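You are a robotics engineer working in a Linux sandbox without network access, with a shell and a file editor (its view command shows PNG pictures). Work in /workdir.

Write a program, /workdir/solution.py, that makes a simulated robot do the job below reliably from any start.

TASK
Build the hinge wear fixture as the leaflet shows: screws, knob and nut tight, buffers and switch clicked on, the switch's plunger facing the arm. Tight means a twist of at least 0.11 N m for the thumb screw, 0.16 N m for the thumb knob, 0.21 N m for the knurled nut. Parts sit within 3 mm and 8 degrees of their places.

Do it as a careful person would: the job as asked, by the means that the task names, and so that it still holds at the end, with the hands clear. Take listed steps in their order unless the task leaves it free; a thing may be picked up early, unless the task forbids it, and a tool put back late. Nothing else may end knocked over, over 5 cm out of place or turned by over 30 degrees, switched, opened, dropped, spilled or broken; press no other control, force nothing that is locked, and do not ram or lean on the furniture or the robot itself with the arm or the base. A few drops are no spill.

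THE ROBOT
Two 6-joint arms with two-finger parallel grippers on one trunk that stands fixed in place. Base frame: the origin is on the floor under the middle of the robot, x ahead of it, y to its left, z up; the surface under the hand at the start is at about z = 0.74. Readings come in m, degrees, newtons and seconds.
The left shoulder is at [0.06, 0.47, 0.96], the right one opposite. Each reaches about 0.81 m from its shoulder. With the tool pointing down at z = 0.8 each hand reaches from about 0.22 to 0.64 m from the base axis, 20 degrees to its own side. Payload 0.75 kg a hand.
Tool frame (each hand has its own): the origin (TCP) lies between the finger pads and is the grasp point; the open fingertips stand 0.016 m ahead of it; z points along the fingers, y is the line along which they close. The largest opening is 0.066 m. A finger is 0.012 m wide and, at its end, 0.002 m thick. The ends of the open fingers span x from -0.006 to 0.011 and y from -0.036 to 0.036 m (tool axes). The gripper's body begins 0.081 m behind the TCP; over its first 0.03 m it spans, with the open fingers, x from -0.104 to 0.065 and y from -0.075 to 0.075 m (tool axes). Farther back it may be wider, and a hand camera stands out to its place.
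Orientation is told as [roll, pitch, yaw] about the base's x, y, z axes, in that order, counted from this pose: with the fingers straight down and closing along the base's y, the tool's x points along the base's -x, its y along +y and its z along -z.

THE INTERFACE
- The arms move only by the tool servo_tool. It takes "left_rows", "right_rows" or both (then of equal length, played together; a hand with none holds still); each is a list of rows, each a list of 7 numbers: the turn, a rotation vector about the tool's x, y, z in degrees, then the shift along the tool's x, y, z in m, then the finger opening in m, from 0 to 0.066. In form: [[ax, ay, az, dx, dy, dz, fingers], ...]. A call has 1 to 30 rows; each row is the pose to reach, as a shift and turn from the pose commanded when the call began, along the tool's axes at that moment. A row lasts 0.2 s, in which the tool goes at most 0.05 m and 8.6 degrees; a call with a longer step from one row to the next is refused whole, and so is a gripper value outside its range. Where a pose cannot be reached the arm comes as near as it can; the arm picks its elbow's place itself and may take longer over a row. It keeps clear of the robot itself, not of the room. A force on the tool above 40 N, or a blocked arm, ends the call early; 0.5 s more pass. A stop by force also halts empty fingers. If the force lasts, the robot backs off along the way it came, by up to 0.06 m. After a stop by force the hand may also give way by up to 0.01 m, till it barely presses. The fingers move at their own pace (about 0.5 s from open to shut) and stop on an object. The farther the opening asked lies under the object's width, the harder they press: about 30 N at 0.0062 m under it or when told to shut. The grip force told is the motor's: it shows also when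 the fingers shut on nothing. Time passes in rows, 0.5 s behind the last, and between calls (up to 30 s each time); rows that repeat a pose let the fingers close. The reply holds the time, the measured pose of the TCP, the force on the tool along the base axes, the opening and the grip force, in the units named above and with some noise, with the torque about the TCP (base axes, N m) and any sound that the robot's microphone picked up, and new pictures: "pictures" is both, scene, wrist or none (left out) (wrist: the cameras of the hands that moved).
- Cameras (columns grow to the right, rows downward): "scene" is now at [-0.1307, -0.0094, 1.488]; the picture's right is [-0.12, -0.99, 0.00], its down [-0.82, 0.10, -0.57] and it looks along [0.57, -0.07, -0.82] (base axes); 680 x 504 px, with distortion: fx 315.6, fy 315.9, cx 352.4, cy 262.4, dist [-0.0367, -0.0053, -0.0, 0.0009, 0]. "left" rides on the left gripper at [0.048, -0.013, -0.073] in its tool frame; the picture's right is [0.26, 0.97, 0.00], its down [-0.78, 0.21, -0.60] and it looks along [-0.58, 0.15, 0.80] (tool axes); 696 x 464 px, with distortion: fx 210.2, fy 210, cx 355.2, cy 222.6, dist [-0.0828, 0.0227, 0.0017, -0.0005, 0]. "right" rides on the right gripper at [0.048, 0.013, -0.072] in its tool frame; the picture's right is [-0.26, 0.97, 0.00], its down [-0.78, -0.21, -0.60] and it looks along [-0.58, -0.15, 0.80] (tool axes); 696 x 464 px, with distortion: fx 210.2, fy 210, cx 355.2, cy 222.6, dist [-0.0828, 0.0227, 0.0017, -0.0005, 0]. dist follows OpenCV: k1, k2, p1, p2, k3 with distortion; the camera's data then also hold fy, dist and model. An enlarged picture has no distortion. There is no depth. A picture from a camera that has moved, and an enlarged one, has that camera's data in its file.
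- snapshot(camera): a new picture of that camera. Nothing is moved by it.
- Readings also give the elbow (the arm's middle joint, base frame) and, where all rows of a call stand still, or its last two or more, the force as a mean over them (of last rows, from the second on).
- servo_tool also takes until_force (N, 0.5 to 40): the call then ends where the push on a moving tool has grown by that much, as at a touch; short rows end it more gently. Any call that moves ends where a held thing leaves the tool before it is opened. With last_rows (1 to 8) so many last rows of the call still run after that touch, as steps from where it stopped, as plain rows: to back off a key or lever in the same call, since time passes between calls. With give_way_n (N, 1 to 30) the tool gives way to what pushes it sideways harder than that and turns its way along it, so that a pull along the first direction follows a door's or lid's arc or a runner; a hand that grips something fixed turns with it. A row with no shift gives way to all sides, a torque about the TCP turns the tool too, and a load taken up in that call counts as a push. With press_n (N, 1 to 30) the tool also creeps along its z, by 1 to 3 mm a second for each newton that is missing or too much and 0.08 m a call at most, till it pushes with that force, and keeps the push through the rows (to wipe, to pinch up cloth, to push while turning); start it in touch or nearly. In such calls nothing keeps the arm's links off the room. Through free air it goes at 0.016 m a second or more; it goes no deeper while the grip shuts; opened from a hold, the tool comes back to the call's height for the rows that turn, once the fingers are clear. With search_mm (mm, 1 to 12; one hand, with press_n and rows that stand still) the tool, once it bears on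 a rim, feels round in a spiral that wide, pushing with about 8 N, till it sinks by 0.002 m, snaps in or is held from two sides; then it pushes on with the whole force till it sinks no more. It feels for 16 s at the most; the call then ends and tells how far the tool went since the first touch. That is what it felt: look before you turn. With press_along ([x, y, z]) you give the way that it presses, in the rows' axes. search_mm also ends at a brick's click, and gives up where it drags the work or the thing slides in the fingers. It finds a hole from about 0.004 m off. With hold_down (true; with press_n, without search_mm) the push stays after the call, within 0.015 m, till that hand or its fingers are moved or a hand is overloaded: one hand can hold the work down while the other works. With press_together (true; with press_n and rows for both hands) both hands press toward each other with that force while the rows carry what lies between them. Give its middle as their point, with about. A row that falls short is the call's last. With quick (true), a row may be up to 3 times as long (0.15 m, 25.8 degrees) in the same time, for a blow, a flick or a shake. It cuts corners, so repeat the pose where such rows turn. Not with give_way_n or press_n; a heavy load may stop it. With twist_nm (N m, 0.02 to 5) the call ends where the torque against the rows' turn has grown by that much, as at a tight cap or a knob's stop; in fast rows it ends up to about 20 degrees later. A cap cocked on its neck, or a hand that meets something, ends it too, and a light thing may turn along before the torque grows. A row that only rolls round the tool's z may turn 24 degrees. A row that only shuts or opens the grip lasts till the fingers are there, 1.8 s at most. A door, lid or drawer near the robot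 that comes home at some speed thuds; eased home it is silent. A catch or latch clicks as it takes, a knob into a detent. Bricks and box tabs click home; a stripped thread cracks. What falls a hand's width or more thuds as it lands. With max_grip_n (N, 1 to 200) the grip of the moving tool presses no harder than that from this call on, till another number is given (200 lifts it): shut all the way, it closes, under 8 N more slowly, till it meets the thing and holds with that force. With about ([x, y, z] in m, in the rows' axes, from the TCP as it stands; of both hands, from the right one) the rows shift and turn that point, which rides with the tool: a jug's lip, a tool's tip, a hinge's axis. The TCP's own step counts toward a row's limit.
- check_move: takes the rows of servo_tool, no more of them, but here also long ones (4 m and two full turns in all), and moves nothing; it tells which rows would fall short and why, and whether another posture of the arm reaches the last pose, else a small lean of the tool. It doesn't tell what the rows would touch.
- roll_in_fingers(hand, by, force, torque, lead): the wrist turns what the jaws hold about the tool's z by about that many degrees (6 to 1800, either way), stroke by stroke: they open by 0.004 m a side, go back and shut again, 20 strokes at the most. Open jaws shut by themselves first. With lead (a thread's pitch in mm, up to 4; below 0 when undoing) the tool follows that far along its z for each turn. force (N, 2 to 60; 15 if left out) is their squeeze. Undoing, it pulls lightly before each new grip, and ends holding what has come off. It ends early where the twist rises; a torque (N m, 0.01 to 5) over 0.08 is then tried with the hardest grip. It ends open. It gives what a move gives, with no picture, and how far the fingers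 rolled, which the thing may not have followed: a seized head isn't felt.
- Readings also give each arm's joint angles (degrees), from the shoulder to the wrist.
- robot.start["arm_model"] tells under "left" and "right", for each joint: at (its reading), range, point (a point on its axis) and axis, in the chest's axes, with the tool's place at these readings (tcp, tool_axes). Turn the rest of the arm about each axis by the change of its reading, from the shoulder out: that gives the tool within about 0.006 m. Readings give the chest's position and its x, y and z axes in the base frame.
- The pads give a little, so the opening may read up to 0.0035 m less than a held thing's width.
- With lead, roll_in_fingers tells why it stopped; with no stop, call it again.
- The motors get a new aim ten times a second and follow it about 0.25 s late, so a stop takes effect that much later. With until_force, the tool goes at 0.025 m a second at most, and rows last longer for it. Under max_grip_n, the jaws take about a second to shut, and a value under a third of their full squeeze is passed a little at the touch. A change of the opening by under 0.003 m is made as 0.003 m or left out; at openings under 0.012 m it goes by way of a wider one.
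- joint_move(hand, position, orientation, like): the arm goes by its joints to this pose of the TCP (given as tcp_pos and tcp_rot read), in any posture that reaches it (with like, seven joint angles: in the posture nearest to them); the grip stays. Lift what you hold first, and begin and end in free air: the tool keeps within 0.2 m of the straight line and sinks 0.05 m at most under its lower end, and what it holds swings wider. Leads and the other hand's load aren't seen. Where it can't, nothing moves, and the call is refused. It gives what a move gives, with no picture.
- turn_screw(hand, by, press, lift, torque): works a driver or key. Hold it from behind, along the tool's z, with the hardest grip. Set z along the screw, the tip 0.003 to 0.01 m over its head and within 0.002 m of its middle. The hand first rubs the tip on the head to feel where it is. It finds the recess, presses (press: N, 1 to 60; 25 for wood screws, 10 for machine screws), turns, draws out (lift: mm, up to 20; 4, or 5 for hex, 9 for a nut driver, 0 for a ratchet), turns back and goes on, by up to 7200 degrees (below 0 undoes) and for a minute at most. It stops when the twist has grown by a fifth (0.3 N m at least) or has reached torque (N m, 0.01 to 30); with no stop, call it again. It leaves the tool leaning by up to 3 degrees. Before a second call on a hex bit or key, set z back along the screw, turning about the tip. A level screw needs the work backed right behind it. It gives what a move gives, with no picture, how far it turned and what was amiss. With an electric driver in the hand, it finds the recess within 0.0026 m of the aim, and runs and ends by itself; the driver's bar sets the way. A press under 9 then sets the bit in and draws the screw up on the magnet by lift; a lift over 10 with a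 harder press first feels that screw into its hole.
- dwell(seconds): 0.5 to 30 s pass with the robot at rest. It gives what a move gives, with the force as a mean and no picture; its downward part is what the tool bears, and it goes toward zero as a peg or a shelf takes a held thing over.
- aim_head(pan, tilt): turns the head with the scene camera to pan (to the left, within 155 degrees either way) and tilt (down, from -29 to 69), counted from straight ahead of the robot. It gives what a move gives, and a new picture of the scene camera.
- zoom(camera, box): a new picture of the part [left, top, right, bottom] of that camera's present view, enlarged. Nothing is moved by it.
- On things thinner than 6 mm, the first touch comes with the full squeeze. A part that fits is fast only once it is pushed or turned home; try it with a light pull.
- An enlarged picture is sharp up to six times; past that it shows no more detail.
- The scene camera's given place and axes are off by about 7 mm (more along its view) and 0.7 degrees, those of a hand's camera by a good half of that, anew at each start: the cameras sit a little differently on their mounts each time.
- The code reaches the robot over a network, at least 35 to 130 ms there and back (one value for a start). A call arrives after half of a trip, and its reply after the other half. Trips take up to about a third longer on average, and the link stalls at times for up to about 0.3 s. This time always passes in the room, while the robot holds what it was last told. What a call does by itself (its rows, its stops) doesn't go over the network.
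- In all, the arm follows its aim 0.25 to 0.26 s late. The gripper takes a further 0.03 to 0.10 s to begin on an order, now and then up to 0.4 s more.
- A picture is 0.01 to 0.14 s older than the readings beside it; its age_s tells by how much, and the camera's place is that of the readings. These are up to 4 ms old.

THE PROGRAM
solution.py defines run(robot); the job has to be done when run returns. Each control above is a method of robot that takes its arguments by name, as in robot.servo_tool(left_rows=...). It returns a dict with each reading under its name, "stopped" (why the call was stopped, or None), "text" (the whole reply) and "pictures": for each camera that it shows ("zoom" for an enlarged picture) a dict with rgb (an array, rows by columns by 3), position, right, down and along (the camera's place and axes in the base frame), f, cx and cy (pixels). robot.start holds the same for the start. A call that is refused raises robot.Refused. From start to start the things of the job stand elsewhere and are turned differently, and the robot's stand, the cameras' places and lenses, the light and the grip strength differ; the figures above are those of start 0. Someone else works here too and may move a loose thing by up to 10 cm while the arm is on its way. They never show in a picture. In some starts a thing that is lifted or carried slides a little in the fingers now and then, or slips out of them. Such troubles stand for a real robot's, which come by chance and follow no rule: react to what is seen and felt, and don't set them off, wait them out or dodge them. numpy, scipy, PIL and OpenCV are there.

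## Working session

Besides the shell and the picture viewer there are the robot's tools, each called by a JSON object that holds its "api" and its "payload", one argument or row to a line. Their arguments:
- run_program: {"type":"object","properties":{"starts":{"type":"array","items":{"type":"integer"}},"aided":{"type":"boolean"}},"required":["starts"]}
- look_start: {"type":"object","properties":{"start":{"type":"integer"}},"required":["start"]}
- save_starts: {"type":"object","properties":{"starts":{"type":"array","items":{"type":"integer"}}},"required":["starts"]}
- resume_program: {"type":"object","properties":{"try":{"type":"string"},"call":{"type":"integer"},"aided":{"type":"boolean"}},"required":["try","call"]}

Start 0 reads:
time: 0.0
left_tcp_pos: [0.3744, 0.185, 1.0193]
left_tcp_rot: [0.5, 0.6, -0.3]
left_force: [-0.9, -0.1, -0.8]
left_wrist_torque: [-0.05, 0.0, -0.01]
left_finger_gap: 0.066
left_finger_force: 0.0
left_joint angles: [42.2, 13.4, 0.0, 80.2, 0.1, 87.2, 41.8]
left_elbow: [0.155, 0.384, 1.2379]
right_tcp_pos: [0.267, -0.1101, 1.0789]
right_tcp_rot: [-0.8, 0.4, 0.2]
right_force: [-0.3, 1.1, -0.1]
right_wrist_torque: [0.0, 0.02, -0.02]
right_finger_gap: 0.066
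right_finger_force: 0.2
right_joint angles: [60.1, 12.1, 0.0, 70.7, 0.0, 98.2, 59.9]
right_elbow: [0.1198, -0.3651, 1.2409]
chest position: [-0.0, 0.0001, 0.96]
chest axes: [[1.0, -0.0004, 0.0], [0.0004, 1.0, 0.0], [0.0, 0.0, 1.0]]
head pan, tilt: [-7.0, 55.2]
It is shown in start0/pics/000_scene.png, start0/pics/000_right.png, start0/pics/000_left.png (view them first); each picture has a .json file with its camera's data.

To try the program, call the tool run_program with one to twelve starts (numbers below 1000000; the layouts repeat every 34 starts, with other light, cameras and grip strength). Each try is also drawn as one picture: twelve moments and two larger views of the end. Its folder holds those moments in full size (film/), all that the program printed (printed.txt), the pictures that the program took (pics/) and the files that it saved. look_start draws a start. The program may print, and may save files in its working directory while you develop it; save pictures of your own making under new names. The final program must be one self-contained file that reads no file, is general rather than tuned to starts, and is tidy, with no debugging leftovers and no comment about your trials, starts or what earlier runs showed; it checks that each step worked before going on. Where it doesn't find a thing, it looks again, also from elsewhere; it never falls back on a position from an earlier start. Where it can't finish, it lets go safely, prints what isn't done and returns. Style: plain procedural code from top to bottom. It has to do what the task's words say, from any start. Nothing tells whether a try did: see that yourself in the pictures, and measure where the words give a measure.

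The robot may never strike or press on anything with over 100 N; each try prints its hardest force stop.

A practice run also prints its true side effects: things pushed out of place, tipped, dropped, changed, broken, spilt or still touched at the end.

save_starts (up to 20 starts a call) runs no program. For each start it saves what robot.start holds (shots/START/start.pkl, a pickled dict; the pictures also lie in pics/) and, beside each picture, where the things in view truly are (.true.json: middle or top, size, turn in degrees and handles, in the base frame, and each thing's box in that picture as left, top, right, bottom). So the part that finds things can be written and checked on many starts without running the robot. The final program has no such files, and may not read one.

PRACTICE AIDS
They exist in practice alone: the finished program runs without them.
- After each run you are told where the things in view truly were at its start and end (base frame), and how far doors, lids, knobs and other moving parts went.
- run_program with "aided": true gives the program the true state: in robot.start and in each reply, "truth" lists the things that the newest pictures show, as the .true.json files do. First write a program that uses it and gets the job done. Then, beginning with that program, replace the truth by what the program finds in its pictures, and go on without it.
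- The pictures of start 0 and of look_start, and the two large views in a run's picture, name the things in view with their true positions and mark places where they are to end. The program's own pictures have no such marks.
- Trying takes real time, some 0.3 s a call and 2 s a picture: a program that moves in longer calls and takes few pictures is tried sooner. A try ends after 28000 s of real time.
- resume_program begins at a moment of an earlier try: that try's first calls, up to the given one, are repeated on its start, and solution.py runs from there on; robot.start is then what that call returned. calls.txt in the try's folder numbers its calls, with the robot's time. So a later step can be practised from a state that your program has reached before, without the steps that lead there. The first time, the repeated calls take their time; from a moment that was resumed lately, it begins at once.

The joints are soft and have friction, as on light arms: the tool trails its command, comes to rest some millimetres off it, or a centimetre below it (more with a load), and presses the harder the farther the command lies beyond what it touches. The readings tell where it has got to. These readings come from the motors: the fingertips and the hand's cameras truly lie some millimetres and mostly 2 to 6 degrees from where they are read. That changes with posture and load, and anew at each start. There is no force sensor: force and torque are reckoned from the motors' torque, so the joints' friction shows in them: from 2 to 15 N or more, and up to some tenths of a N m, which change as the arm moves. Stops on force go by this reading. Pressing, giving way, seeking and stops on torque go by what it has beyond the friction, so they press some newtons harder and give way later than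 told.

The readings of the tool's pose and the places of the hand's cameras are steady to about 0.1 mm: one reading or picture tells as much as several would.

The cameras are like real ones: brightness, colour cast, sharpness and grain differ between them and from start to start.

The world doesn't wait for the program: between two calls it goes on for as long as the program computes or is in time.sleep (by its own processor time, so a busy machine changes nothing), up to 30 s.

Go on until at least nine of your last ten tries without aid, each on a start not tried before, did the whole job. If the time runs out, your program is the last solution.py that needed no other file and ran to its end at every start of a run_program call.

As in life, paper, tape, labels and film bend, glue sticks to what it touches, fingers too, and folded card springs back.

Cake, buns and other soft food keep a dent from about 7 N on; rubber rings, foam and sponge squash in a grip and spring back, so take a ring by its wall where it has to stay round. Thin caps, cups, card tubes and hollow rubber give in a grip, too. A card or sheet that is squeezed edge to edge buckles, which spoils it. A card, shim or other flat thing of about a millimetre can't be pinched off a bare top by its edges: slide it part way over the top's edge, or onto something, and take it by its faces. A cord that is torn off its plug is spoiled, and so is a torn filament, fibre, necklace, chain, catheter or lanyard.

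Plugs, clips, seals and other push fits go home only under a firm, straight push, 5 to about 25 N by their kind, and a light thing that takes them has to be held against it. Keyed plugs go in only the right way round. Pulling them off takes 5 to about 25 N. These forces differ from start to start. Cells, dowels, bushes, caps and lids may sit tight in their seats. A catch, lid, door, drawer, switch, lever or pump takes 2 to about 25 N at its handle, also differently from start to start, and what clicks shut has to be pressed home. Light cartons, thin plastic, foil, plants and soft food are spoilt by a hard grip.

```bash
cd /workdir; ls -laR . | head -50; nproc; free -g; python3 -V
```

```text
.:
total 16
drwxr-xr-x  4 agent agent 4096 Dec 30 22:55 .
drwxr-xr-x 22 root  root  4096 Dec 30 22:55 ..
drwxr-xr-x  2 agent agent 4096 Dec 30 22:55 pics
drwxr-xr-x  3 agent agent 4096 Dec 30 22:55 start0

./pics:
total 8
drwxr-xr-x 2 agent agent 4096 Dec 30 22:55 .
drwxr-xr-x 4 agent agent 4096 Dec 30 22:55 ..

./start0:
total 12
drwxr-xr-x 3 agent agent 4096 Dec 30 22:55 .
drwxr-xr-x 4 agent agent 4096 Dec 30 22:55 ..
drwxr-xr-x 2 agent agent 4096 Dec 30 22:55 pics

./start0/pics:
total 1404
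drwxr-xr-x 2 agent agent   4096 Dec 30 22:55 .
drwxr-xr-x 3 agent agent   4096 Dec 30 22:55 ..
-rw-r--r-- 1 agent agent    277 Jan  1  1970 000_left.json
-rw-r--r-- 1 agent agent 515049 Jan  1  1970 000_left.png
-rw-r--r-- 1 agent agent    279 Jan  1  1970 000_right.json
-rw-r--r-- 1 agent agent 441066 Jan  1  1970 000_right.png
-rw-r--r-- 1 agent agent    276 Jan  1  1970 000_scene.json
-rw-r--r-- 1 agent agent 455466 Jan  1  1970 000_scene.png
2
               total        used        free      shared  buff/cache   available
Mem:               3           0           3           0           0           3
Swap:              0           0           0
Python 3.13.15
```

View /workdir/start0/pics/000_scene.png

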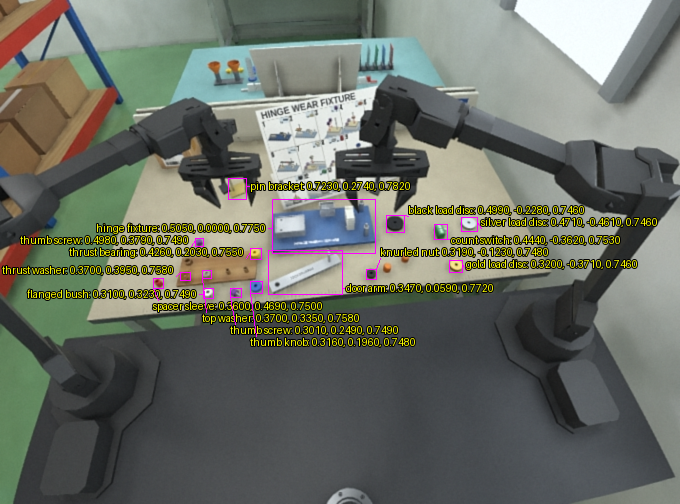

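View /workdir/start0/pics/000_right.png

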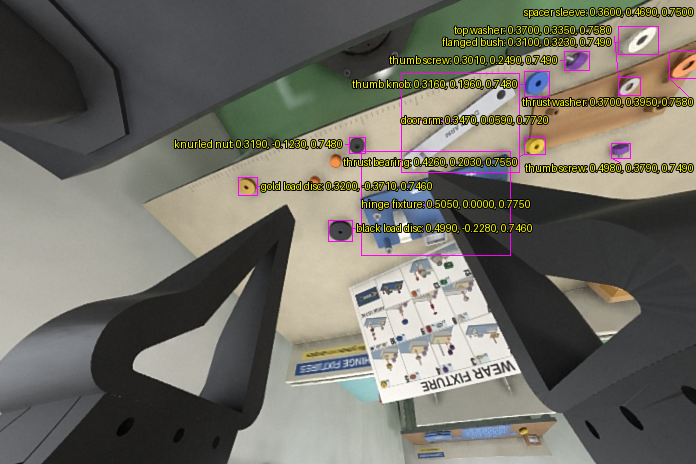

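View /workdir/start0/pics/000_left.png

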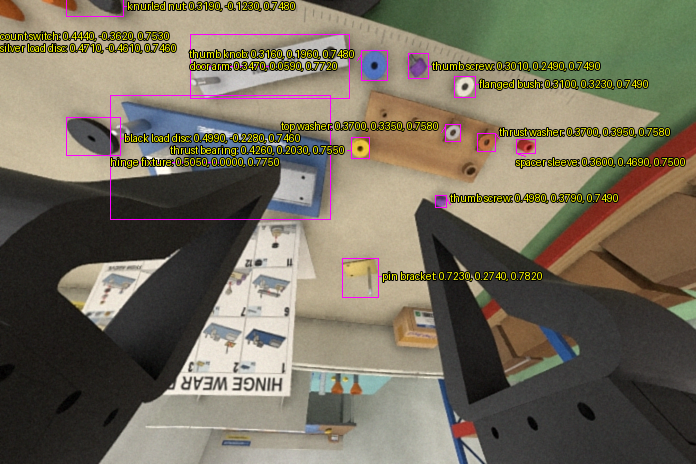

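{"api": "save_starts", "payload": {
  "starts": [0,1,2,3,4,5,6,7,8,9,10,11,12,13,14,15,16,17,18,19]
}}

```text
shots/0: start.pkl, pics/000_scene.true.json, pics/000_right.true.json, pics/000_left.true.json
shots/1: start.pkl, pics/000_scene.true.json, pics/000_right.true.json, pics/000_left.true.json
shots/2: start.pkl, pics/000_scene.true.json, pics/000_right.true.json, pics/000_left.true.json
shots/3: start.pkl, pics/000_scene.true.json, pics/000_right.true.json, pics/000_left.true.json
shots/4: start.pkl, pics/000_scene.true.json, pics/000_right.true.json, pics/000_left.true.json
shots/5: start.pkl, pics/000_scene.true.json, pics/000_right.true.json, pics/000_left.true.json
shots/6: start.pkl, pics/000_scene.true.json, pics/000_right.true.json, pics/000_left.true.json
shots/7: start.pkl, pics/000_scene.true.json, pics/000_right.true.json, pics/000_left.true.json
shots/8: start.pkl, pics/000_scene.true.json, pics/000_right.true.json, pics/000_left.true.json
shots/9: start.pkl, pics/000_scene.true.json, pics/000_right.true.json, pics/000_left.true.json
shots/10: start.pkl, pics/000_scene.true.json, pics/000_right.true.json, pics/000_left.true.json
shots/11: start.pkl, pics/000_scene.true.json, pics/000_right.true.json, pics/000_left.true.json
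shots/12: start.pkl, pics/000_scene.true.json, pics/000_right.true.json, pics/000_left.true.json
shots/13: start.pkl, pics/000_scene.true.json, pics/000_right.true.json, pics/000_left.true.json
shots/14: start.pkl, pics/000_scene.true.json, pics/000_right.true.json, pics/000_left.true.json
shots/15: start.pkl, pics/000_scene.true.json, pics/000_right.true.json, pics/000_left.true.json
shots/16: start.pkl, pics/000_scene.true.json, pics/000_right.true.json, pics/000_left.true.json
shots/17: start.pkl, pics/000_scene.true.json, pics/000_right.true.json, pics/000_left.true.json
shots/18: start.pkl, pics/000_scene.true.json, pics/000_right.true.json, pics/000_left.true.json
shots/19: start.pkl, pics/000_scene.true.json, pics/000_right.true.json, pics/000_left.true.json
```

```bash
cd /workdir; cat start0/pics/*.json; ls -R shots | head -40
```

```text
{"position": [0.3273, 0.1712, 1.0916], "right": [-0.2524, 0.9676, 0.0095], "down": [0.7824, 0.1983, 0.5903], "along": [0.5693, 0.1563, -0.8071], "f": 210.2, "cx": 355.2, "cy": 222.6, "fy": 210.0, "dist": [-0.0828, 0.0227, 0.0017, -0.0005, 0], "model": "radial", "age_s": 0.111}{"position": [0.2197, -0.0961, 1.1515], "right": [0.2515, 0.9677, -0.0165], "down": [0.7806, -0.1927, 0.5946], "along": [0.5722, -0.1625, -0.8039], "f": 210.2, "cx": 355.2, "cy": 222.6, "fy": 210.0, "dist": [-0.0828, 0.0227, 0.0017, -0.0005, 0], "model": "radial", "age_s": 0.11}{"position": [-0.1307, -0.0094, 1.488], "right": [-0.123, -0.9924, 0.0], "down": [-0.8153, 0.1011, -0.5701], "along": [0.5658, -0.0701, -0.8216], "f": 315.6, "cx": 352.4, "cy": 262.4, "fy": 315.9, "dist": [-0.0367, -0.0053, -0.0, 0.0009, 0], "model": "radial", "age_s": 0.121}shots:
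0
1
10
11
12
13
14
15
16
17
18
19
2
3
4
5
6
7
8
9

shots/0:
pics
start.pkl

shots/0/pics:
000_left.json
000_left.png
000_left.true.json
000_right.json
000_right.png
000_right.true.json
000_scene.json
000_scene.png
000_scene.true.json

shots/1:
pics
start.pkl
```

```bash
cd /workdir; cat shots/0/pics/000_scene.true.json; echo; python3 -c "
import pickle
d=pickle.load(open('shots/0/start.pkl','rb'))
for k,v in d.items():
    if k=='pictures':
        for c,p in v.items():
            print(c,{a:(b if a!='rgb' else b.shape) for a,b in p.items()})
    else: print(k,repr(v))
"; python3 -c "import cv2,scipy,numpy,PIL;print(cv2.__version__,scipy.__version__,numpy.__version__,PIL.__version__)"; pip list 2>/dev/null
```

```text
{"time_s": 0.0, "things": [{"name": "hinge fixture", "centre": [0.505, 0.0, 0.775], "size": [0.31, 0.15, 0.069], "yaw": -90.0, "tilt": 0, "foot_top_z": [0.74, 0.809], "box": [272, 199, 375, 253]}, {"name": "pin bracket", "centre": [0.723, 0.274, 0.782], "size": [0.08, 0.054, 0.085], "yaw": 116.0, "tilt": 0, "foot_top_z": [0.74, 0.825], "box": [228, 178, 246, 199]}, {"name": "thrust washer", "centre": [0.37, 0.395, 0.758], "size": [0.026, 0.026, 0.004], "yaw": -90.0, "tilt": 0, "foot_top_z": [0.756, 0.76], "box": [180, 272, 190, 280]}, {"name": "thrust bearing", "centre": [0.426, 0.203, 0.755], "size": [0.028, 0.028, 0.014], "yaw": -131.0, "tilt": 0, "foot_top_z": [0.748, 0.762], "box": [250, 248, 261, 259]}, {"name": "door arm", "centre": [0.347, 0.059, 0.772], "size": [0.21, 0.034, 0.065], "yaw": -68.0, "tilt": 0, "foot_top_z": [0.74, 0.805], "box": [268, 250, 342, 294]}, {"name": "flanged bush", "centre": [0.31, 0.323, 0.749], "size": [0.024, 0.024, 0.019], "yaw": -44.0, "tilt": 0, "foot_top_z": [0.74, 0.758], "box": [203, 288, 213, 298]}, {"name": "spacer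 sleeve", "centre": [0.36, 0.469, 0.75], "size": [0.018, 0.018, 0.02], "yaw": 175.0, "tilt": 0, "foot_top_z": [0.74, 0.76], "box": [153, 278, 163, 288]}, {"name": "top washer", "centre": [0.37, 0.335, 0.758], "size": [0.022, 0.022, 0.004], "yaw": -90.0, "tilt": 0, "foot_top_z": [0.756, 0.76], "box": [202, 270, 211, 278]}, {"name": "black load disc", "centre": [0.499, -0.228, 0.746], "size": [0.056, 0.056, 0.012], "yaw": -46.0, "tilt": 0, "foot_top_z": [0.74, 0.752], "box": [386, 215, 404, 232]}, {"name": "silver load disc", "centre": [0.471, -0.461, 0.746], "size": [0.046, 0.046, 0.012], "yaw": -124.0, "tilt": 0, "foot_top_z": [0.74, 0.752], "box": [461, 217, 477, 231]}, {"name": "gold load disc", "centre": [0.32, -0.371, 0.746], "size": [0.036, 0.036, 0.012], "yaw": 136.0, "tilt": 0, "foot_top_z": [0.74, 0.752], "box": [449, 260, 462, 272]}, {"name": "thumb screw", "centre": [0.498, 0.379, 0.749], "size": [0.019, 0.019, 0.028], "yaw": 20.0, "tilt": 90, "foot_top_z": [0.74, 0.759], "box": [195, 238, 203, 246]}, {"name": "thumb screw", "centre": [0.301, 0.249, 0.749], "size": [0.019, 0.019, 0.028], "yaw": -125.0, "tilt": 90, "foot_top_z": [0.74, 0.759], "box": [230, 288, 241, 297]}, {"name": "thumb knob", "centre": [0.316, 0.196, 0.748], "size": [0.032, 0.032, 0.016], "yaw": 75.0, "tilt": 0, "foot_top_z": [0.74, 0.756], "box": [250, 281, 262, 293]}, {"name": "knurled nut", "centre": [0.319, -0.123, 0.748], "size": [0.028, 0.028, 0.016], "yaw": -90.0, "tilt": 0, "foot_top_z": [0.74, 0.756], "box": [366, 269, 376, 279]}, {"name": "count switch", "centre": [0.444, -0.362, 0.753], "size": [0.04, 0.032, 0.027], "yaw": 4.0, "tilt": 0, "foot_top_z": [0.74, 0.767], "box": [434, 224, 447, 239]}]}
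stopped None
text 'time: 0.0\nleft_tcp_pos: [0.3744, 0.185, 1.0193]\nleft_tcp_rot: [0.5, 0.6, -0.3]\nleft_force: [-0.9, -0.1, -0.8]\nleft_wrist_torque: [-0.05, 0.0, -0.01]\nleft_finger_gap: 0.066\nleft_finger_force: 0.0\nleft_joint angles: [42.2, 13.4, 0.0, 80.2, 0.1, 87.2, 41.8]\nleft_elbow: [0.155, 0.384, 1.2379]\nright_tcp_pos: [0.267, -0.1101, 1.0789]\nright_tcp_rot: [-0.8, 0.4, 0.2]\nright_force: [-0.3, 1.1, -0.1]\nright_wrist_torque: [0.0, 0.02, -0.02]\nright_finger_gap: 0.066\nright_finger_force: 0.2\nright_joint angles: [60.1, 12.1, 0.0, 70.7, 0.0, 98.2, 59.9]\nright_elbow: [0.1198, -0.3651, 1.2409]\nchest position: [-0.0, 0.0001, 0.96]\nchest axes: [[1.0, -0.0004, 0.0], [0.0004, 1.0, 0.0], [0.0, 0.0, 1.0]]\nhead pan, tilt: [-7.0, 55.2]'
time 0.0
left_tcp_pos [0.3744, 0.185, 1.0193]
left_tcp_rot [0.5, 0.6, -0.3]
left_force [-0.9, -0.1, -0.8]
left_wrist_torque [-0.05, 0.0, -0.01]
left_finger_gap 0.066
left_finger_force 0.0
left_joint angles [42.2, 13.4, 0.0, 80.2, 0.1, 87.2, 41.8]
left_elbow [0.155, 0.384, 1.2379]
right_tcp_pos [0.267, -0.1101, 1.0789]
right_tcp_rot [-0.8, 0.4, 0.2]
right_force [-0.3, 1.1, -0.1]
right_wrist_torque [0.0, 0.02, -0.02]
right_finger_gap 0.066
right_finger_force 0.2
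right_joint angles [60.1, 12.1, 0.0, 70.7, 0.0, 98.2, 59.9]
right_elbow [0.1198, -0.3651, 1.2409]
chest position [-0.0, 0.0001, 0.96]
chest axes [[1.0, -0.0004, 0.0], [0.0004, 1.0, 0.0], [0.0, 0.0, 1.0]]
head pan, tilt [-7.0, 55.2]
scene {'position': array([-0.1307, -0.0094,  1.488 ]), 'right': array([-0.123 , -0.9924,  0.    ]), 'down': array([-0.8153,  0.1011, -0.5701]), 'along': array([ 0.5658, -0.0701, -0.8216]), 'f': 315.6, 'cx': 352.4, 'cy': 262.4, 'fy': 315.9, 'dist': array([-0.0367, -0.0053, -0.    ,  0.0009,  0.    ]), 'model': 'radial', 'age_s': 0.121, 'rgb': (504, 680, 3)}
right {'position': array([ 0.2197, -0.0961,  1.1515]), 'right': array([ 0.2515,  0.9677, -0.0165]), 'down': array([ 0.7806, -0.1927,  0.5946]), 'along': array([ 0.5722, -0.1625, -0.8039]), 'f': 210.2, 'cx': 355.2, 'cy': 222.6, 'fy': 210.0, 'dist': array([-0.0828,  0.0227,  0.0017, -0.0005,  0.    ]), 'model': 'radial', 'age_s': 0.11, 'rgb': (464, 696, 3)}
left {'position': array([0.3273, 0.1712, 1.0916]), 'right': array([-0.2524,  0.9676,  0.0095]), 'down': array([0.7824, 0.1983, 0.5903]), 'along': array([ 0.5693,  0.1563, -0.8071]), 'f': 210.2, 'cx': 355.2, 'cy': 222.6, 'fy': 210.0, 'dist': array([-0.0828,  0.0227,  0.0017, -0.0005,  0.    ]), 'model': 'radial', 'age_s': 0.111, 'rgb': (464, 696, 3)}
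arm_model {'left': {'at': [42.16, 13.42, 0.0, 80.22, 0.1, 87.21, 41.82], 'range': [[-175.0, 175.0], [-104.0, 70.0], [0.0, 0.0], [2.0, 178.0], [-175.0, 175.0], [-105.0, 126.0], [-175.0, 175.0]], 'point': [[0.06, 0.47, -0.0481], [0.06, 0.47, 0.0], [0.06, 0.47, 0.0], [0.1546, 0.3844, 0.278], [0.3025, 0.2504, 0.2653], [0.3765, 0.1834, 0.259], [0.3752, 0.1843, 0.1542]], 'axis': [[0.0, 0.0, -1.0], [0.6712, 0.7413, 0.0], [0.0, 0.0, 0.0], [0.6712, 0.7413, 0.0], [-0.7398, 0.6698, 0.0634], [0.6711, 0.7414, -0.0017], [0.0121, -0.0086, 0.9999]], 'slides': [False, False, False, False, False, False, False], 'tcp': [0.3742, 0.1852, 0.0592], 'tool_axes': [[-0.9999, 0.005, 0.0113], [0.0051, 1.0, 0.0086], [-0.0113, 0.0086, -0.9999]]}, 'right': {'at': [60.11, 12.08, 0.0, 70.69, 0.03, 98.15, 59.86], 'range': [[-175.0, 175.0], [-104.0, 70.0], [0.0, 0.0], [2.0, 178.0], [-175.0, 175.0], [-105.0, 126.0], [-175.0, 175.0]], 'point': [[0.06, -0.47, -0.048], [0.06, -0.47, 0.0], [0.06, -0.47, 0.0], [0.1203, -0.3651, 0.2809], [0.2192, -0.1931, 0.3061], [0.2686, -0.1071, 0.3186], [0.2677, -0.1085, 0.2139]], 'axis': [[0.0, 0.0, 1.0], [-0.867, 0.4983, 0.0], [0.0, 0.0, 0.0], [-0.867, 0.4983, 0.0], [0.4944, 0.8601, 0.1258], [-0.867, 0.4983, 0.0004], [-0.0084, -0.0138, -0.9999]], 'slides': [False, False, False, False, False, False, False], 'tcp': [0.267, -0.1098, 0.1189], 'tool_axes': [[-1.0, -0.0036, 0.0077], [-0.0037, 0.9999, -0.0137], [-0.0076, -0.0138, -0.9999]]}}
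4.12.0 1.16.1 2.3.5 12.3.0
```

```bash
cd /workdir; python3 -c "
from PIL import Image
ims=[Image.open(f'shots/{i}/pics/000_scene.png') for i in range(6)]
W=Image.new('RGB',(680*3,504*2))
for i,m in enumerate(ims): W.paste(m,((i%3)*680,(i//3)*504))
W.save('/tmp/m.png')
"
```

```text
(no output)
```

View /tmp/m.png

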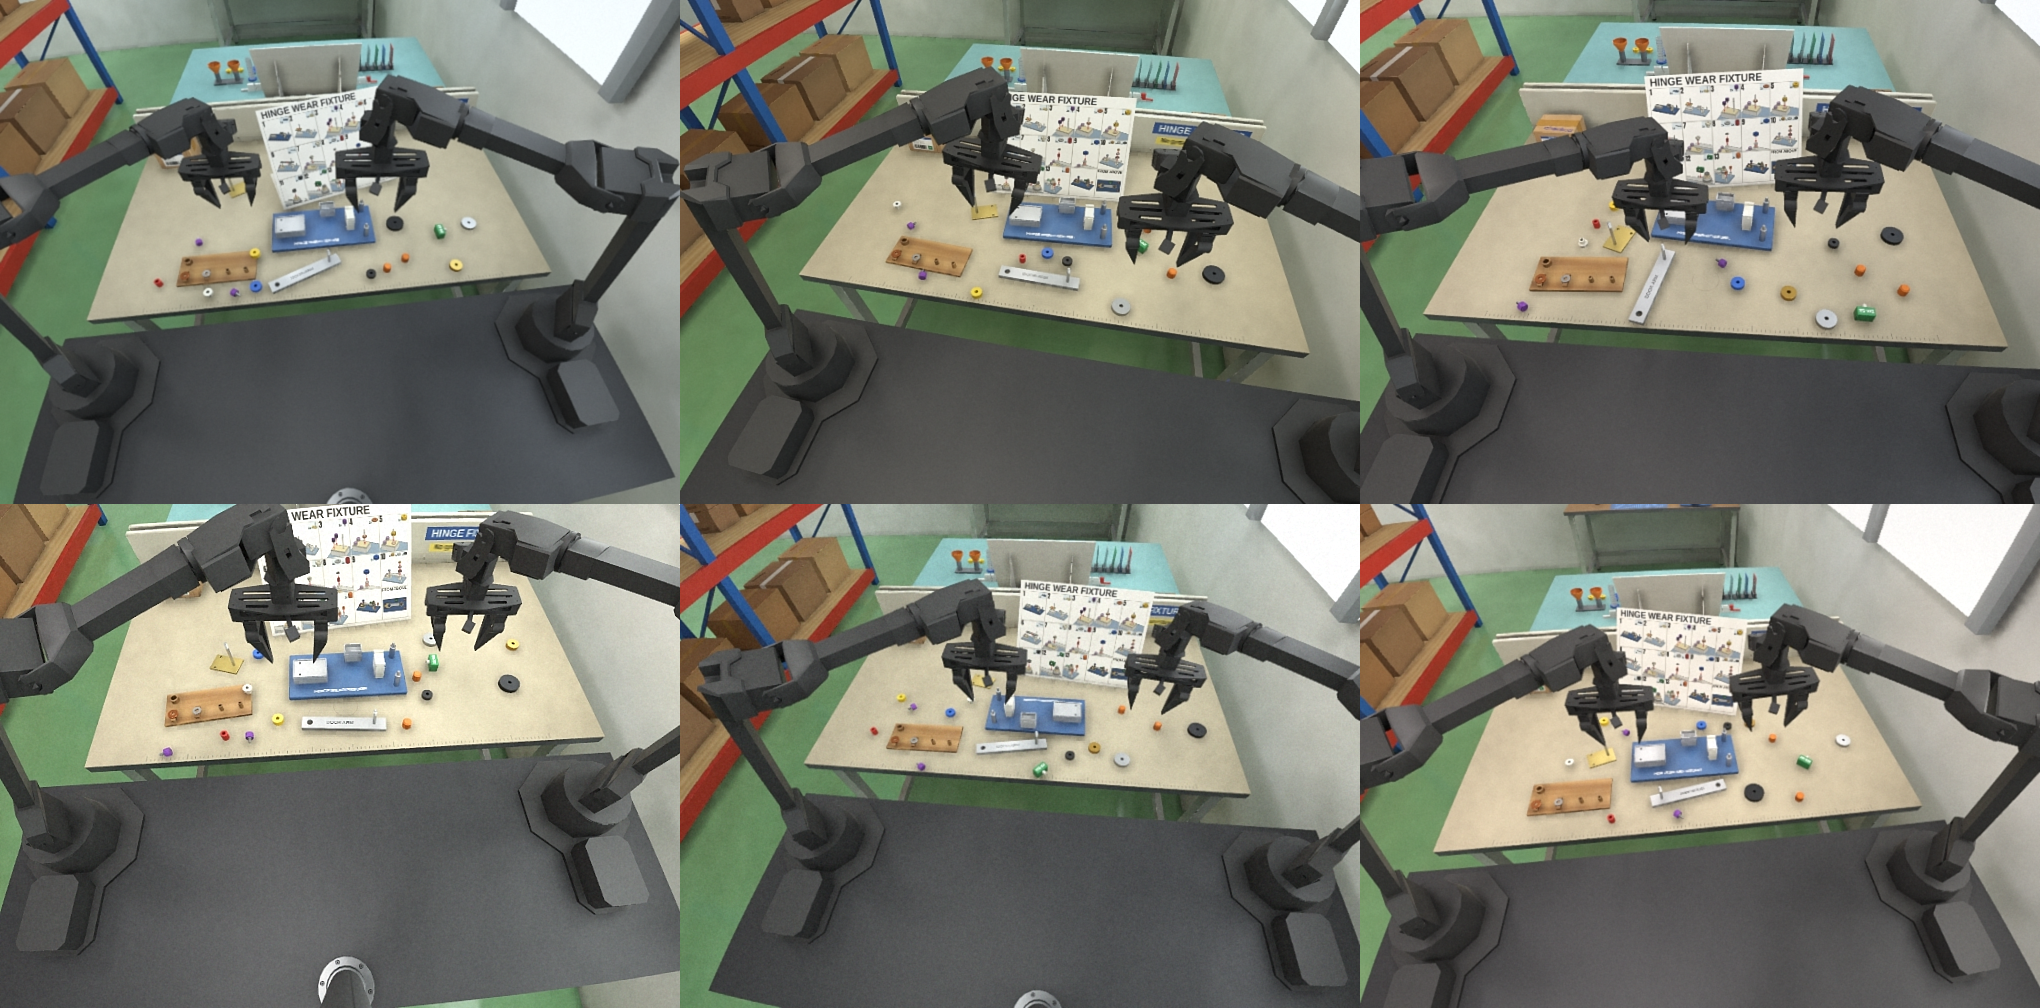

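```bash
cd /workdir; cat > solution.py <<'E'
import numpy as np, pickle
from PIL import Image
def run(robot):
    s=robot.start
    print([k for k in dir(robot) if not k.startswith('_')])
    r=robot.joint_move(hand='left',position=[0.30,0.50,1.05],orientation=[0,0,0]); print(r['text'])
    r=robot.joint_move(hand='right',position=[0.30,-0.50,1.05],orientation=[0,0,0]); print(r['text'])
    r=robot.aim_head(pan=0,tilt=42); print(r['text'])
    p=r['pictures']['scene']
    def proj(P):
        d=np.array(P)-p['position']; z=d@p['along']
        return p['cx']+p['f']*(d@p['right'])/z, p['cy']+p['f']*(d@p['down'])/z
    u,v=proj([0.75,0.0,0.9])
    print(u,v)
    r=robot.zoom(camera='scene',box=[u-100,v-75,u+100,v+75]); print(r['text'], {k:v for k,v in r['pictures']['zoom'].items() if k!='rgb'}, r['pictures']['zoom']['rgb'].shape)
    for du in (-40,40):
        for dv in (-30,30):
            r=robot.zoom(camera='scene',box=[u+du-50,v+dv-37,u+du+50,v+dv+37])
    for P in ([0.505,0,0.775],[0.37,0.33,0.75],[0.347,0.059,0.76],[0.4,-0.3,0.75]):
        u,v=proj(P)
        r=robot.zoom(camera='scene',box=[u-56,v-42,u+56,v+42])
    print(r.keys())
    print(r.get('truth'))
E
```

```text
(no output)
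```

{"api": "run_program", "payload": {
  "starts": [0],
  "aided": true
}}

```text
start 0: the program ran to its end; ended at 7 s after 12 calls; force stops 0; side effects: none; picture: runs/002_start0/film.png
truly, at the start (base frame, m): hinge fixture middle [0.505, 0.0, 0.775], turned -90.0 degrees; pin bracket middle [0.723, 0.274, 0.782], turned 116.0 degrees; thrust washer middle [0.37, 0.395, 0.758], turned -90.0 degrees; thrust bearing middle [0.426, 0.203, 0.755], turned -131.0 degrees; door arm middle [0.347, 0.059, 0.772], turned -68.0 degrees; flanged bush middle [0.31, 0.323, 0.749], turned -44.0 degrees; spacer sleeve middle [0.36, 0.469, 0.75], turned 175.0 degrees; top washer middle [0.37, 0.335, 0.758], turned -90.0 degrees; black load disc middle [0.499, -0.228, 0.746], turned -46.0 degrees; silver load disc middle [0.471, -0.461, 0.746], turned -124.0 degrees; gold load disc middle [0.32, -0.371, 0.746], turned 136.0 degrees; thumb screw middle [0.498, 0.379, 0.749], turned 20.0 degrees; thumb screw middle [0.301, 0.249, 0.749], turned -125.0 degrees; thumb knob middle [0.316, 0.196, 0.748], turned 75.0 degrees; knurled nut middle [0.319, -0.123, 0.748], turned -90.0 degrees; count switch middle [0.444, -0.362, 0.753], turned 4.0 degrees
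truly, at the end (base frame, m): hinge fixture middle [0.505, 0.0, 0.775], turned -90.0 degrees; pin bracket middle [0.723, 0.274, 0.782], turned 116.0 degrees; thrust washer middle [0.37, 0.395, 0.758], turned -90.0 degrees; thrust bearing middle [0.426, 0.203, 0.755], turned -131.0 degrees; door arm middle [0.347, 0.059, 0.772], turned -68.0 degrees; flanged bush middle [0.31, 0.323, 0.749], turned -44.0 degrees; spacer sleeve middle [0.36, 0.469, 0.75], turned 175.0 degrees; top washer middle [0.37, 0.335, 0.758], turned -90.0 degrees; black load disc middle [0.499, -0.228, 0.746], turned -46.0 degrees; silver load disc middle [0.471, -0.461, 0.746], turned -124.0 degrees; gold load disc middle [0.32, -0.371, 0.746], turned 136.0 degrees; thumb screw middle [0.498, 0.379, 0.749], turned 20.0 degrees; thumb screw middle [0.301, 0.249, 0.749], turned -125.0 degrees; thumb knob middle [0.316, 0.196, 0.748], turned 75.0 degrees; knurled nut middle [0.319, -0.123, 0.748], turned -90.0 degrees; count switch middle [0.444, -0.362, 0.753], turned 4.0 degrees
-01,  3.000e-04, -6.703e-01]), 'f': 1058.2, 'cx': 340.1, 'cy': 386.2, 'age_s': 0.122} (507, 680, 3)
dict_keys(['stopped', 'text', '5.91 times; it has an f, cx and cy of its own', 'truth', 'pictures'])
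[{'name': 'hinge fixture', 'centre': [0.505, 0.0, 0.775], 'size': [0.31, 0.15, 0.069], 'yaw': -90.0, 'tilt': 0, 'foot_top_z': [0.74, 0.809]}, {'name': 'pin bracket', 'centre': [0.723, 0.274, 0.782], 'size': [0.08, 0.054, 0.085], 'yaw': 116.0, 'tilt': 0, 'foot_top_z': [0.74, 0.825]}, {'name': 'thrust washer', 'centre': [0.37, 0.395, 0.758], 'size': [0.026, 0.026, 0.004], 'yaw': -90.0, 'tilt': 0, 'foot_top_z': [0.756, 0.76]}, {'name': 'thrust bearing', 'centre': [0.426, 0.203, 0.755], 'size': [0.028, 0.028, 0.014], 'yaw': -131.0, 'tilt': 0, 'foot_top_z': [0.748, 0.762]}, {'name': 'door arm', 'centre': [0.347, 0.059, 0.772], 'size': [0.21, 0.034, 0.065], 'yaw': -68.0, 'tilt': 0, 'foot_top_z': [0.74, 0.805]}, {'name': 'flanged bush', 'centre': [0.31, 0.323, 0.749], 'size': [0.024, 0.024, 0.019], 'yaw': -44.0, 'tilt': 0, 'foot_top_z': [0.74, 0.758]}, {'name': 'spacer sleeve', 'centre': [0.36, 0.469, 0.75], 'size': [0.018, 0.018, 0.02], 'yaw': 175.0, 'tilt': 0, 'foot_top_z': [0.74, 0.76]}, {'name': 'top washer', 'centre': [0.37, 0.335, 0.758], 'size': [0.022, 0.022, 0.004], 'yaw': -90.0, 'tilt': 0, 'foot_top_z': [0.756, 0.76]}, {'name': 'black load disc', 'centre': [0.499, -0.228, 0.746], 'size': [0.056, 0.056, 0.012], 'yaw': -46.0, 'tilt': 0, 'foot_top_z': [0.74, 0.752]}, {'name': 'silver load disc', 'centre': [0.471, -0.461, 0.746], 'size': [0.046, 0.046, 0.012], 'yaw': -124.0, 'tilt': 0, 'foot_top_z': [0.74, 0.752]}, {'name': 'gold load disc', 'centre': [0.32, -0.371, 0.746], 'size': [0.036, 0.036, 0.012], 'yaw': 136.0, 'tilt': 0, 'foot_top_z': [0.74, 0.752]}, {'name': 'thumb screw', 'centre': [0.498, 0.379, 0.749], 'size': [0.019, 0.019, 0.028], 'yaw': 20.0, 'tilt': 90, 'foot_top_z': [0.74, 0.759]}, {'name': 'thumb screw', 'centre': [0.301, 0.249, 0.749], 'size': [0.019, 0.019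, 0.028], 'yaw': -125.0, 'tilt': 90, 'foot_top_z': [0.74, 0.759]}, {'name': 'thumb knob', 'centre': [0.316, 0.196, 0.748], 'size': [0.032, 0.032, 0.016], 'yaw': 75.0, 'tilt': 0, 'foot_top_z': [0.74, 0.756]}, {'name': 'knurled nut', 'centre': [0.319, -0.123, 0.748], 'size': [0.028, 0.028, 0.016], 'yaw': -90.0, 'tilt': 0, 'foot_top_z': [0.74, 0.756]}, {'name': 'count switch', 'centre': [0.444, -0.362, 0.753], 'size': [0.04, 0.032, 0.027], 'yaw': 4.0, 'tilt': 0, 'foot_top_z': [0.74, 0.767]}]
```

```bash
cd /workdir; ls -R runs | head -80; cat runs/002_start0/printed.txt | cut -c1-300 | head -90; cat runs/002_start0/calls.txt
```

```text
runs:
002_start0

runs/002_start0:
calls.txt
film
film.png
pics
printed.txt
solution.py

runs/002_start0/film:
00_0s.png
01_0s.png
02_0s.png
03_5s.png
04_5s.png
05_5s.png
06_5s.png
07_5s.png
08_5s.png
09_7s.png
10_7s.png
11_7s.png

runs/002_start0/pics:
000_left.json
000_left.png
000_right.json
000_right.png
000_scene.json
000_scene.png
003_scene.json
003_scene.png
004_zoom.json
004_zoom.png
005_zoom.json
005_zoom.png
006_zoom.json
006_zoom.png
007_zoom.json
007_zoom.png
008_zoom.json
008_zoom.png
009_zoom.json
009_zoom.png
010_zoom.json
010_zoom.png
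011_zoom.json
011_zoom.png
012_zoom.json
012_zoom.png
['Refused', 'start']
time: 1.8
left_tcp_pos: [0.3017, 0.4997, 1.0462]
left_tcp_rot: [0.0, 0.7, -0.1]
left_force: [6.6, 0.3, 2.0]
left_wrist_torque: [0.01, -0.22, 0.04]
left_finger_gap: 0.066
left_finger_force: 0.0
left_joint angles: [-6.9, -21.3, 0.0, 114.2, -0.1, 87.8, -7.0]
left_elbow: [0.007, 0.464, 1.2611]
right_tcp_pos: [0.267, -0.11, 1.0789]
right_tcp_rot: [-0.8, 0.4, 0.2]
right_force: [-0.2, 1.5, 1.5]
right_wrist_torque: [-0.04, 0.06, -0.03]
right_finger_gap: 0.066
right_finger_force: 0.1
right_joint angles: [60.1, 12.1, 0.0, 70.7, 0.0, 98.1, 59.9]
right_elbow: [0.1198, -0.3651, 1.2409]
chest position: [-0.0, 0.0001, 0.96]
chest axes: [[1.0, 0.0001, 0.0], [-0.0001, 1.0, 0.0], [0.0, 0.0, 1.0]]
head pan, tilt: [-7.0, 55.2]
time: 3.9
left_tcp_pos: [0.3012, 0.4996, 1.0459]
left_tcp_rot: [0.0, 0.8, -0.1]
left_force: [5.9, 0.2, 1.2]
left_wrist_torque: [0.03, -0.16, 0.0]
left_finger_gap: 0.066
left_finger_force: 0.0
left_joint angles: [-6.9, -21.3, 0.0, 114.3, -0.1, 87.9, -7.0]
left_elbow: [0.007, 0.464, 1.2611]
right_tcp_pos: [0.3005, -0.4994, 1.0463]
right_tcp_rot: [0.1, 1.1, 0.0]
right_force: [7.9, -1.0, 5.1]
right_wrist_torque: [0.09, 0.27, -0.01]
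right_finger_gap: 0.066
right_finger_force: 0.0
right_joint angles: [-6.9, -21.3, 0.0, 114.2, -0.1, 88.2, -6.9]
right_elbow: [0.0071, -0.4638, 1.261]
chest position: [-0.0, 0.0001, 0.96]
chest axes: [[1.0, 0.0, 0.0], [0.0, 1.0, 0.0], [0.0, 0.0, 1.0]]
head pan, tilt: [-7.0, 55.2]
time: 5.2
left_tcp_pos: [0.301, 0.4995, 1.0457]
left_tcp_rot: [0.0, 0.8, -0.1]
left_force: [5.9, 1.0, 0.8]
left_wrist_torque: [0.05, -0.2, 0.01]
left_finger_gap: 0.066
left_finger_force: 0.0
left_joint angles: [-6.9, -21.4, 0.0, 114.3, -0.1, 87.9, -7.0]
left_elbow: [0.007, 0.464, 1.2611]
right_tcp_pos: [0.3003, -0.4994, 1.046]
right_tcp_rot: [0.1, 1.1, 0.0]
right_force: [7.1, -0.5, 3.2]
right_wrist_torque: [0.1, 0.23, -0.03]
right_finger_gap: 0.066
right_finger_force: 0.1
right_joint angles: [-6.9, -21.3, 0.0, 114.3, -0.1, 88.2, -6.9]
right_elbow: [0.0071, -0.4638, 1.261]
chest position: [-0.0, 0.0001, 0.96]
chest axes: [[1.0, 0.0, 0.0], [0.0, 1.0, 0.0], [0.0, 0.0, 1.0]]
head pan, tilt: [0.0, 42.1]
352.504199073145 223.182336837387
3.35 times; it has an f, cx and cy of its own {'position': array([-0.1167,  0.    ,  1.5071]), 'right': array([ 4.e-04, -1.e+00,  0.e+00]), 'down': array([-6.703e-01, -3.000e-04, -7.421e-01]), 'along': array([ 7.421e-01,  3.000e-04, -6.703e-01]), 'f': 1058.2, 'cx': 340.1, 'cy': 386.2, 'age_s': 0.122
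dict_keys(['stopped', 'text', '5.91 times; it has an f, cx and cy of its own', 'truth', 'pictures'])
[{'name': 'hinge fixture', 'centre': [0.505, 0.0, 0.775], 'size': [0.31, 0.15, 0.069], 'yaw': -90.0, 'tilt': 0, 'foot_top_z': [0.74, 0.809]}, {'name': 'pin bracket', 'centre': [0.723, 0.274, 0.782], 'size': [0.08, 0.054, 0.085], 'yaw': 116.0, 'tilt': 0, 'foot_top_z': [0.74, 0.825]}, {'name': 'thrust
1 1.8 s joint_move
2 3.9 s joint_move
3 5.2 s aim_head
4 5.4 s zoom
5 5.5 s zoom
6 5.7 s zoom
7 5.8 s zoom
8 6.0 s zoom
9 6.2 s zoom
10 6.3 s zoom
11 6.5 s zoom
12 6.6 s zoom
```

View /workdir/runs/002_start0/pics/004_zoom.png

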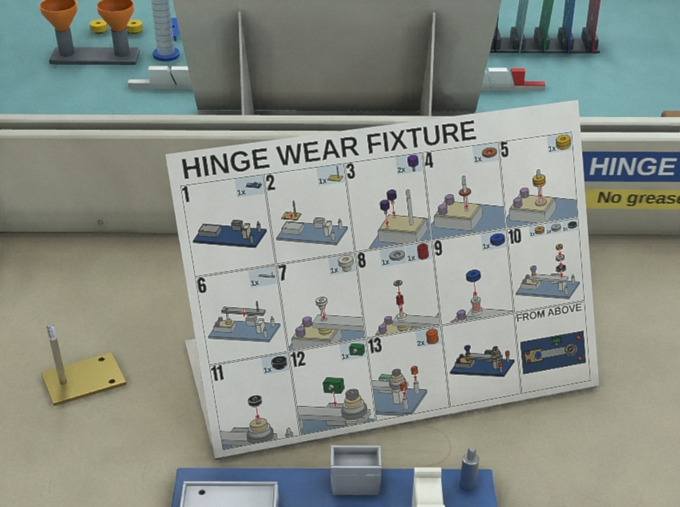

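```bash
cd /workdir; cat > mont.py <<'E'
import sys
from PIL import Image
# usage: mont.py out cols scale files...
out,cols,sc=sys.argv[1],int(sys.argv[2]),float(sys.argv[3])
ims=[Image.open(f).convert('RGB') for f in sys.argv[4:]]
ims=[m.resize((int(m.width*sc),int(m.height*sc)),Image.LANCZOS) for m in ims]
w=max(m.width for m in ims);h=max(m.height for m in ims)
W=Image.new('RGB',(w*cols,h*((len(ims)+cols-1)//cols)))
for i,m in enumerate(ims): W.paste(m,((i%cols)*w,(i//cols)*h))
W.save(out)
E
cd runs/002_start0/pics; python3 /workdir/mont.py /tmp/m.png 2 1.4 005_zoom.png 007_zoom.png 006_zoom.png 008_zoom.png;  python3 /workdir/mont.py /tmp/m2.png 2 1.3 009_zoom.png 010_zoom.png 011_zoom.png 012_zoom.png
```

```text
(no output)
```

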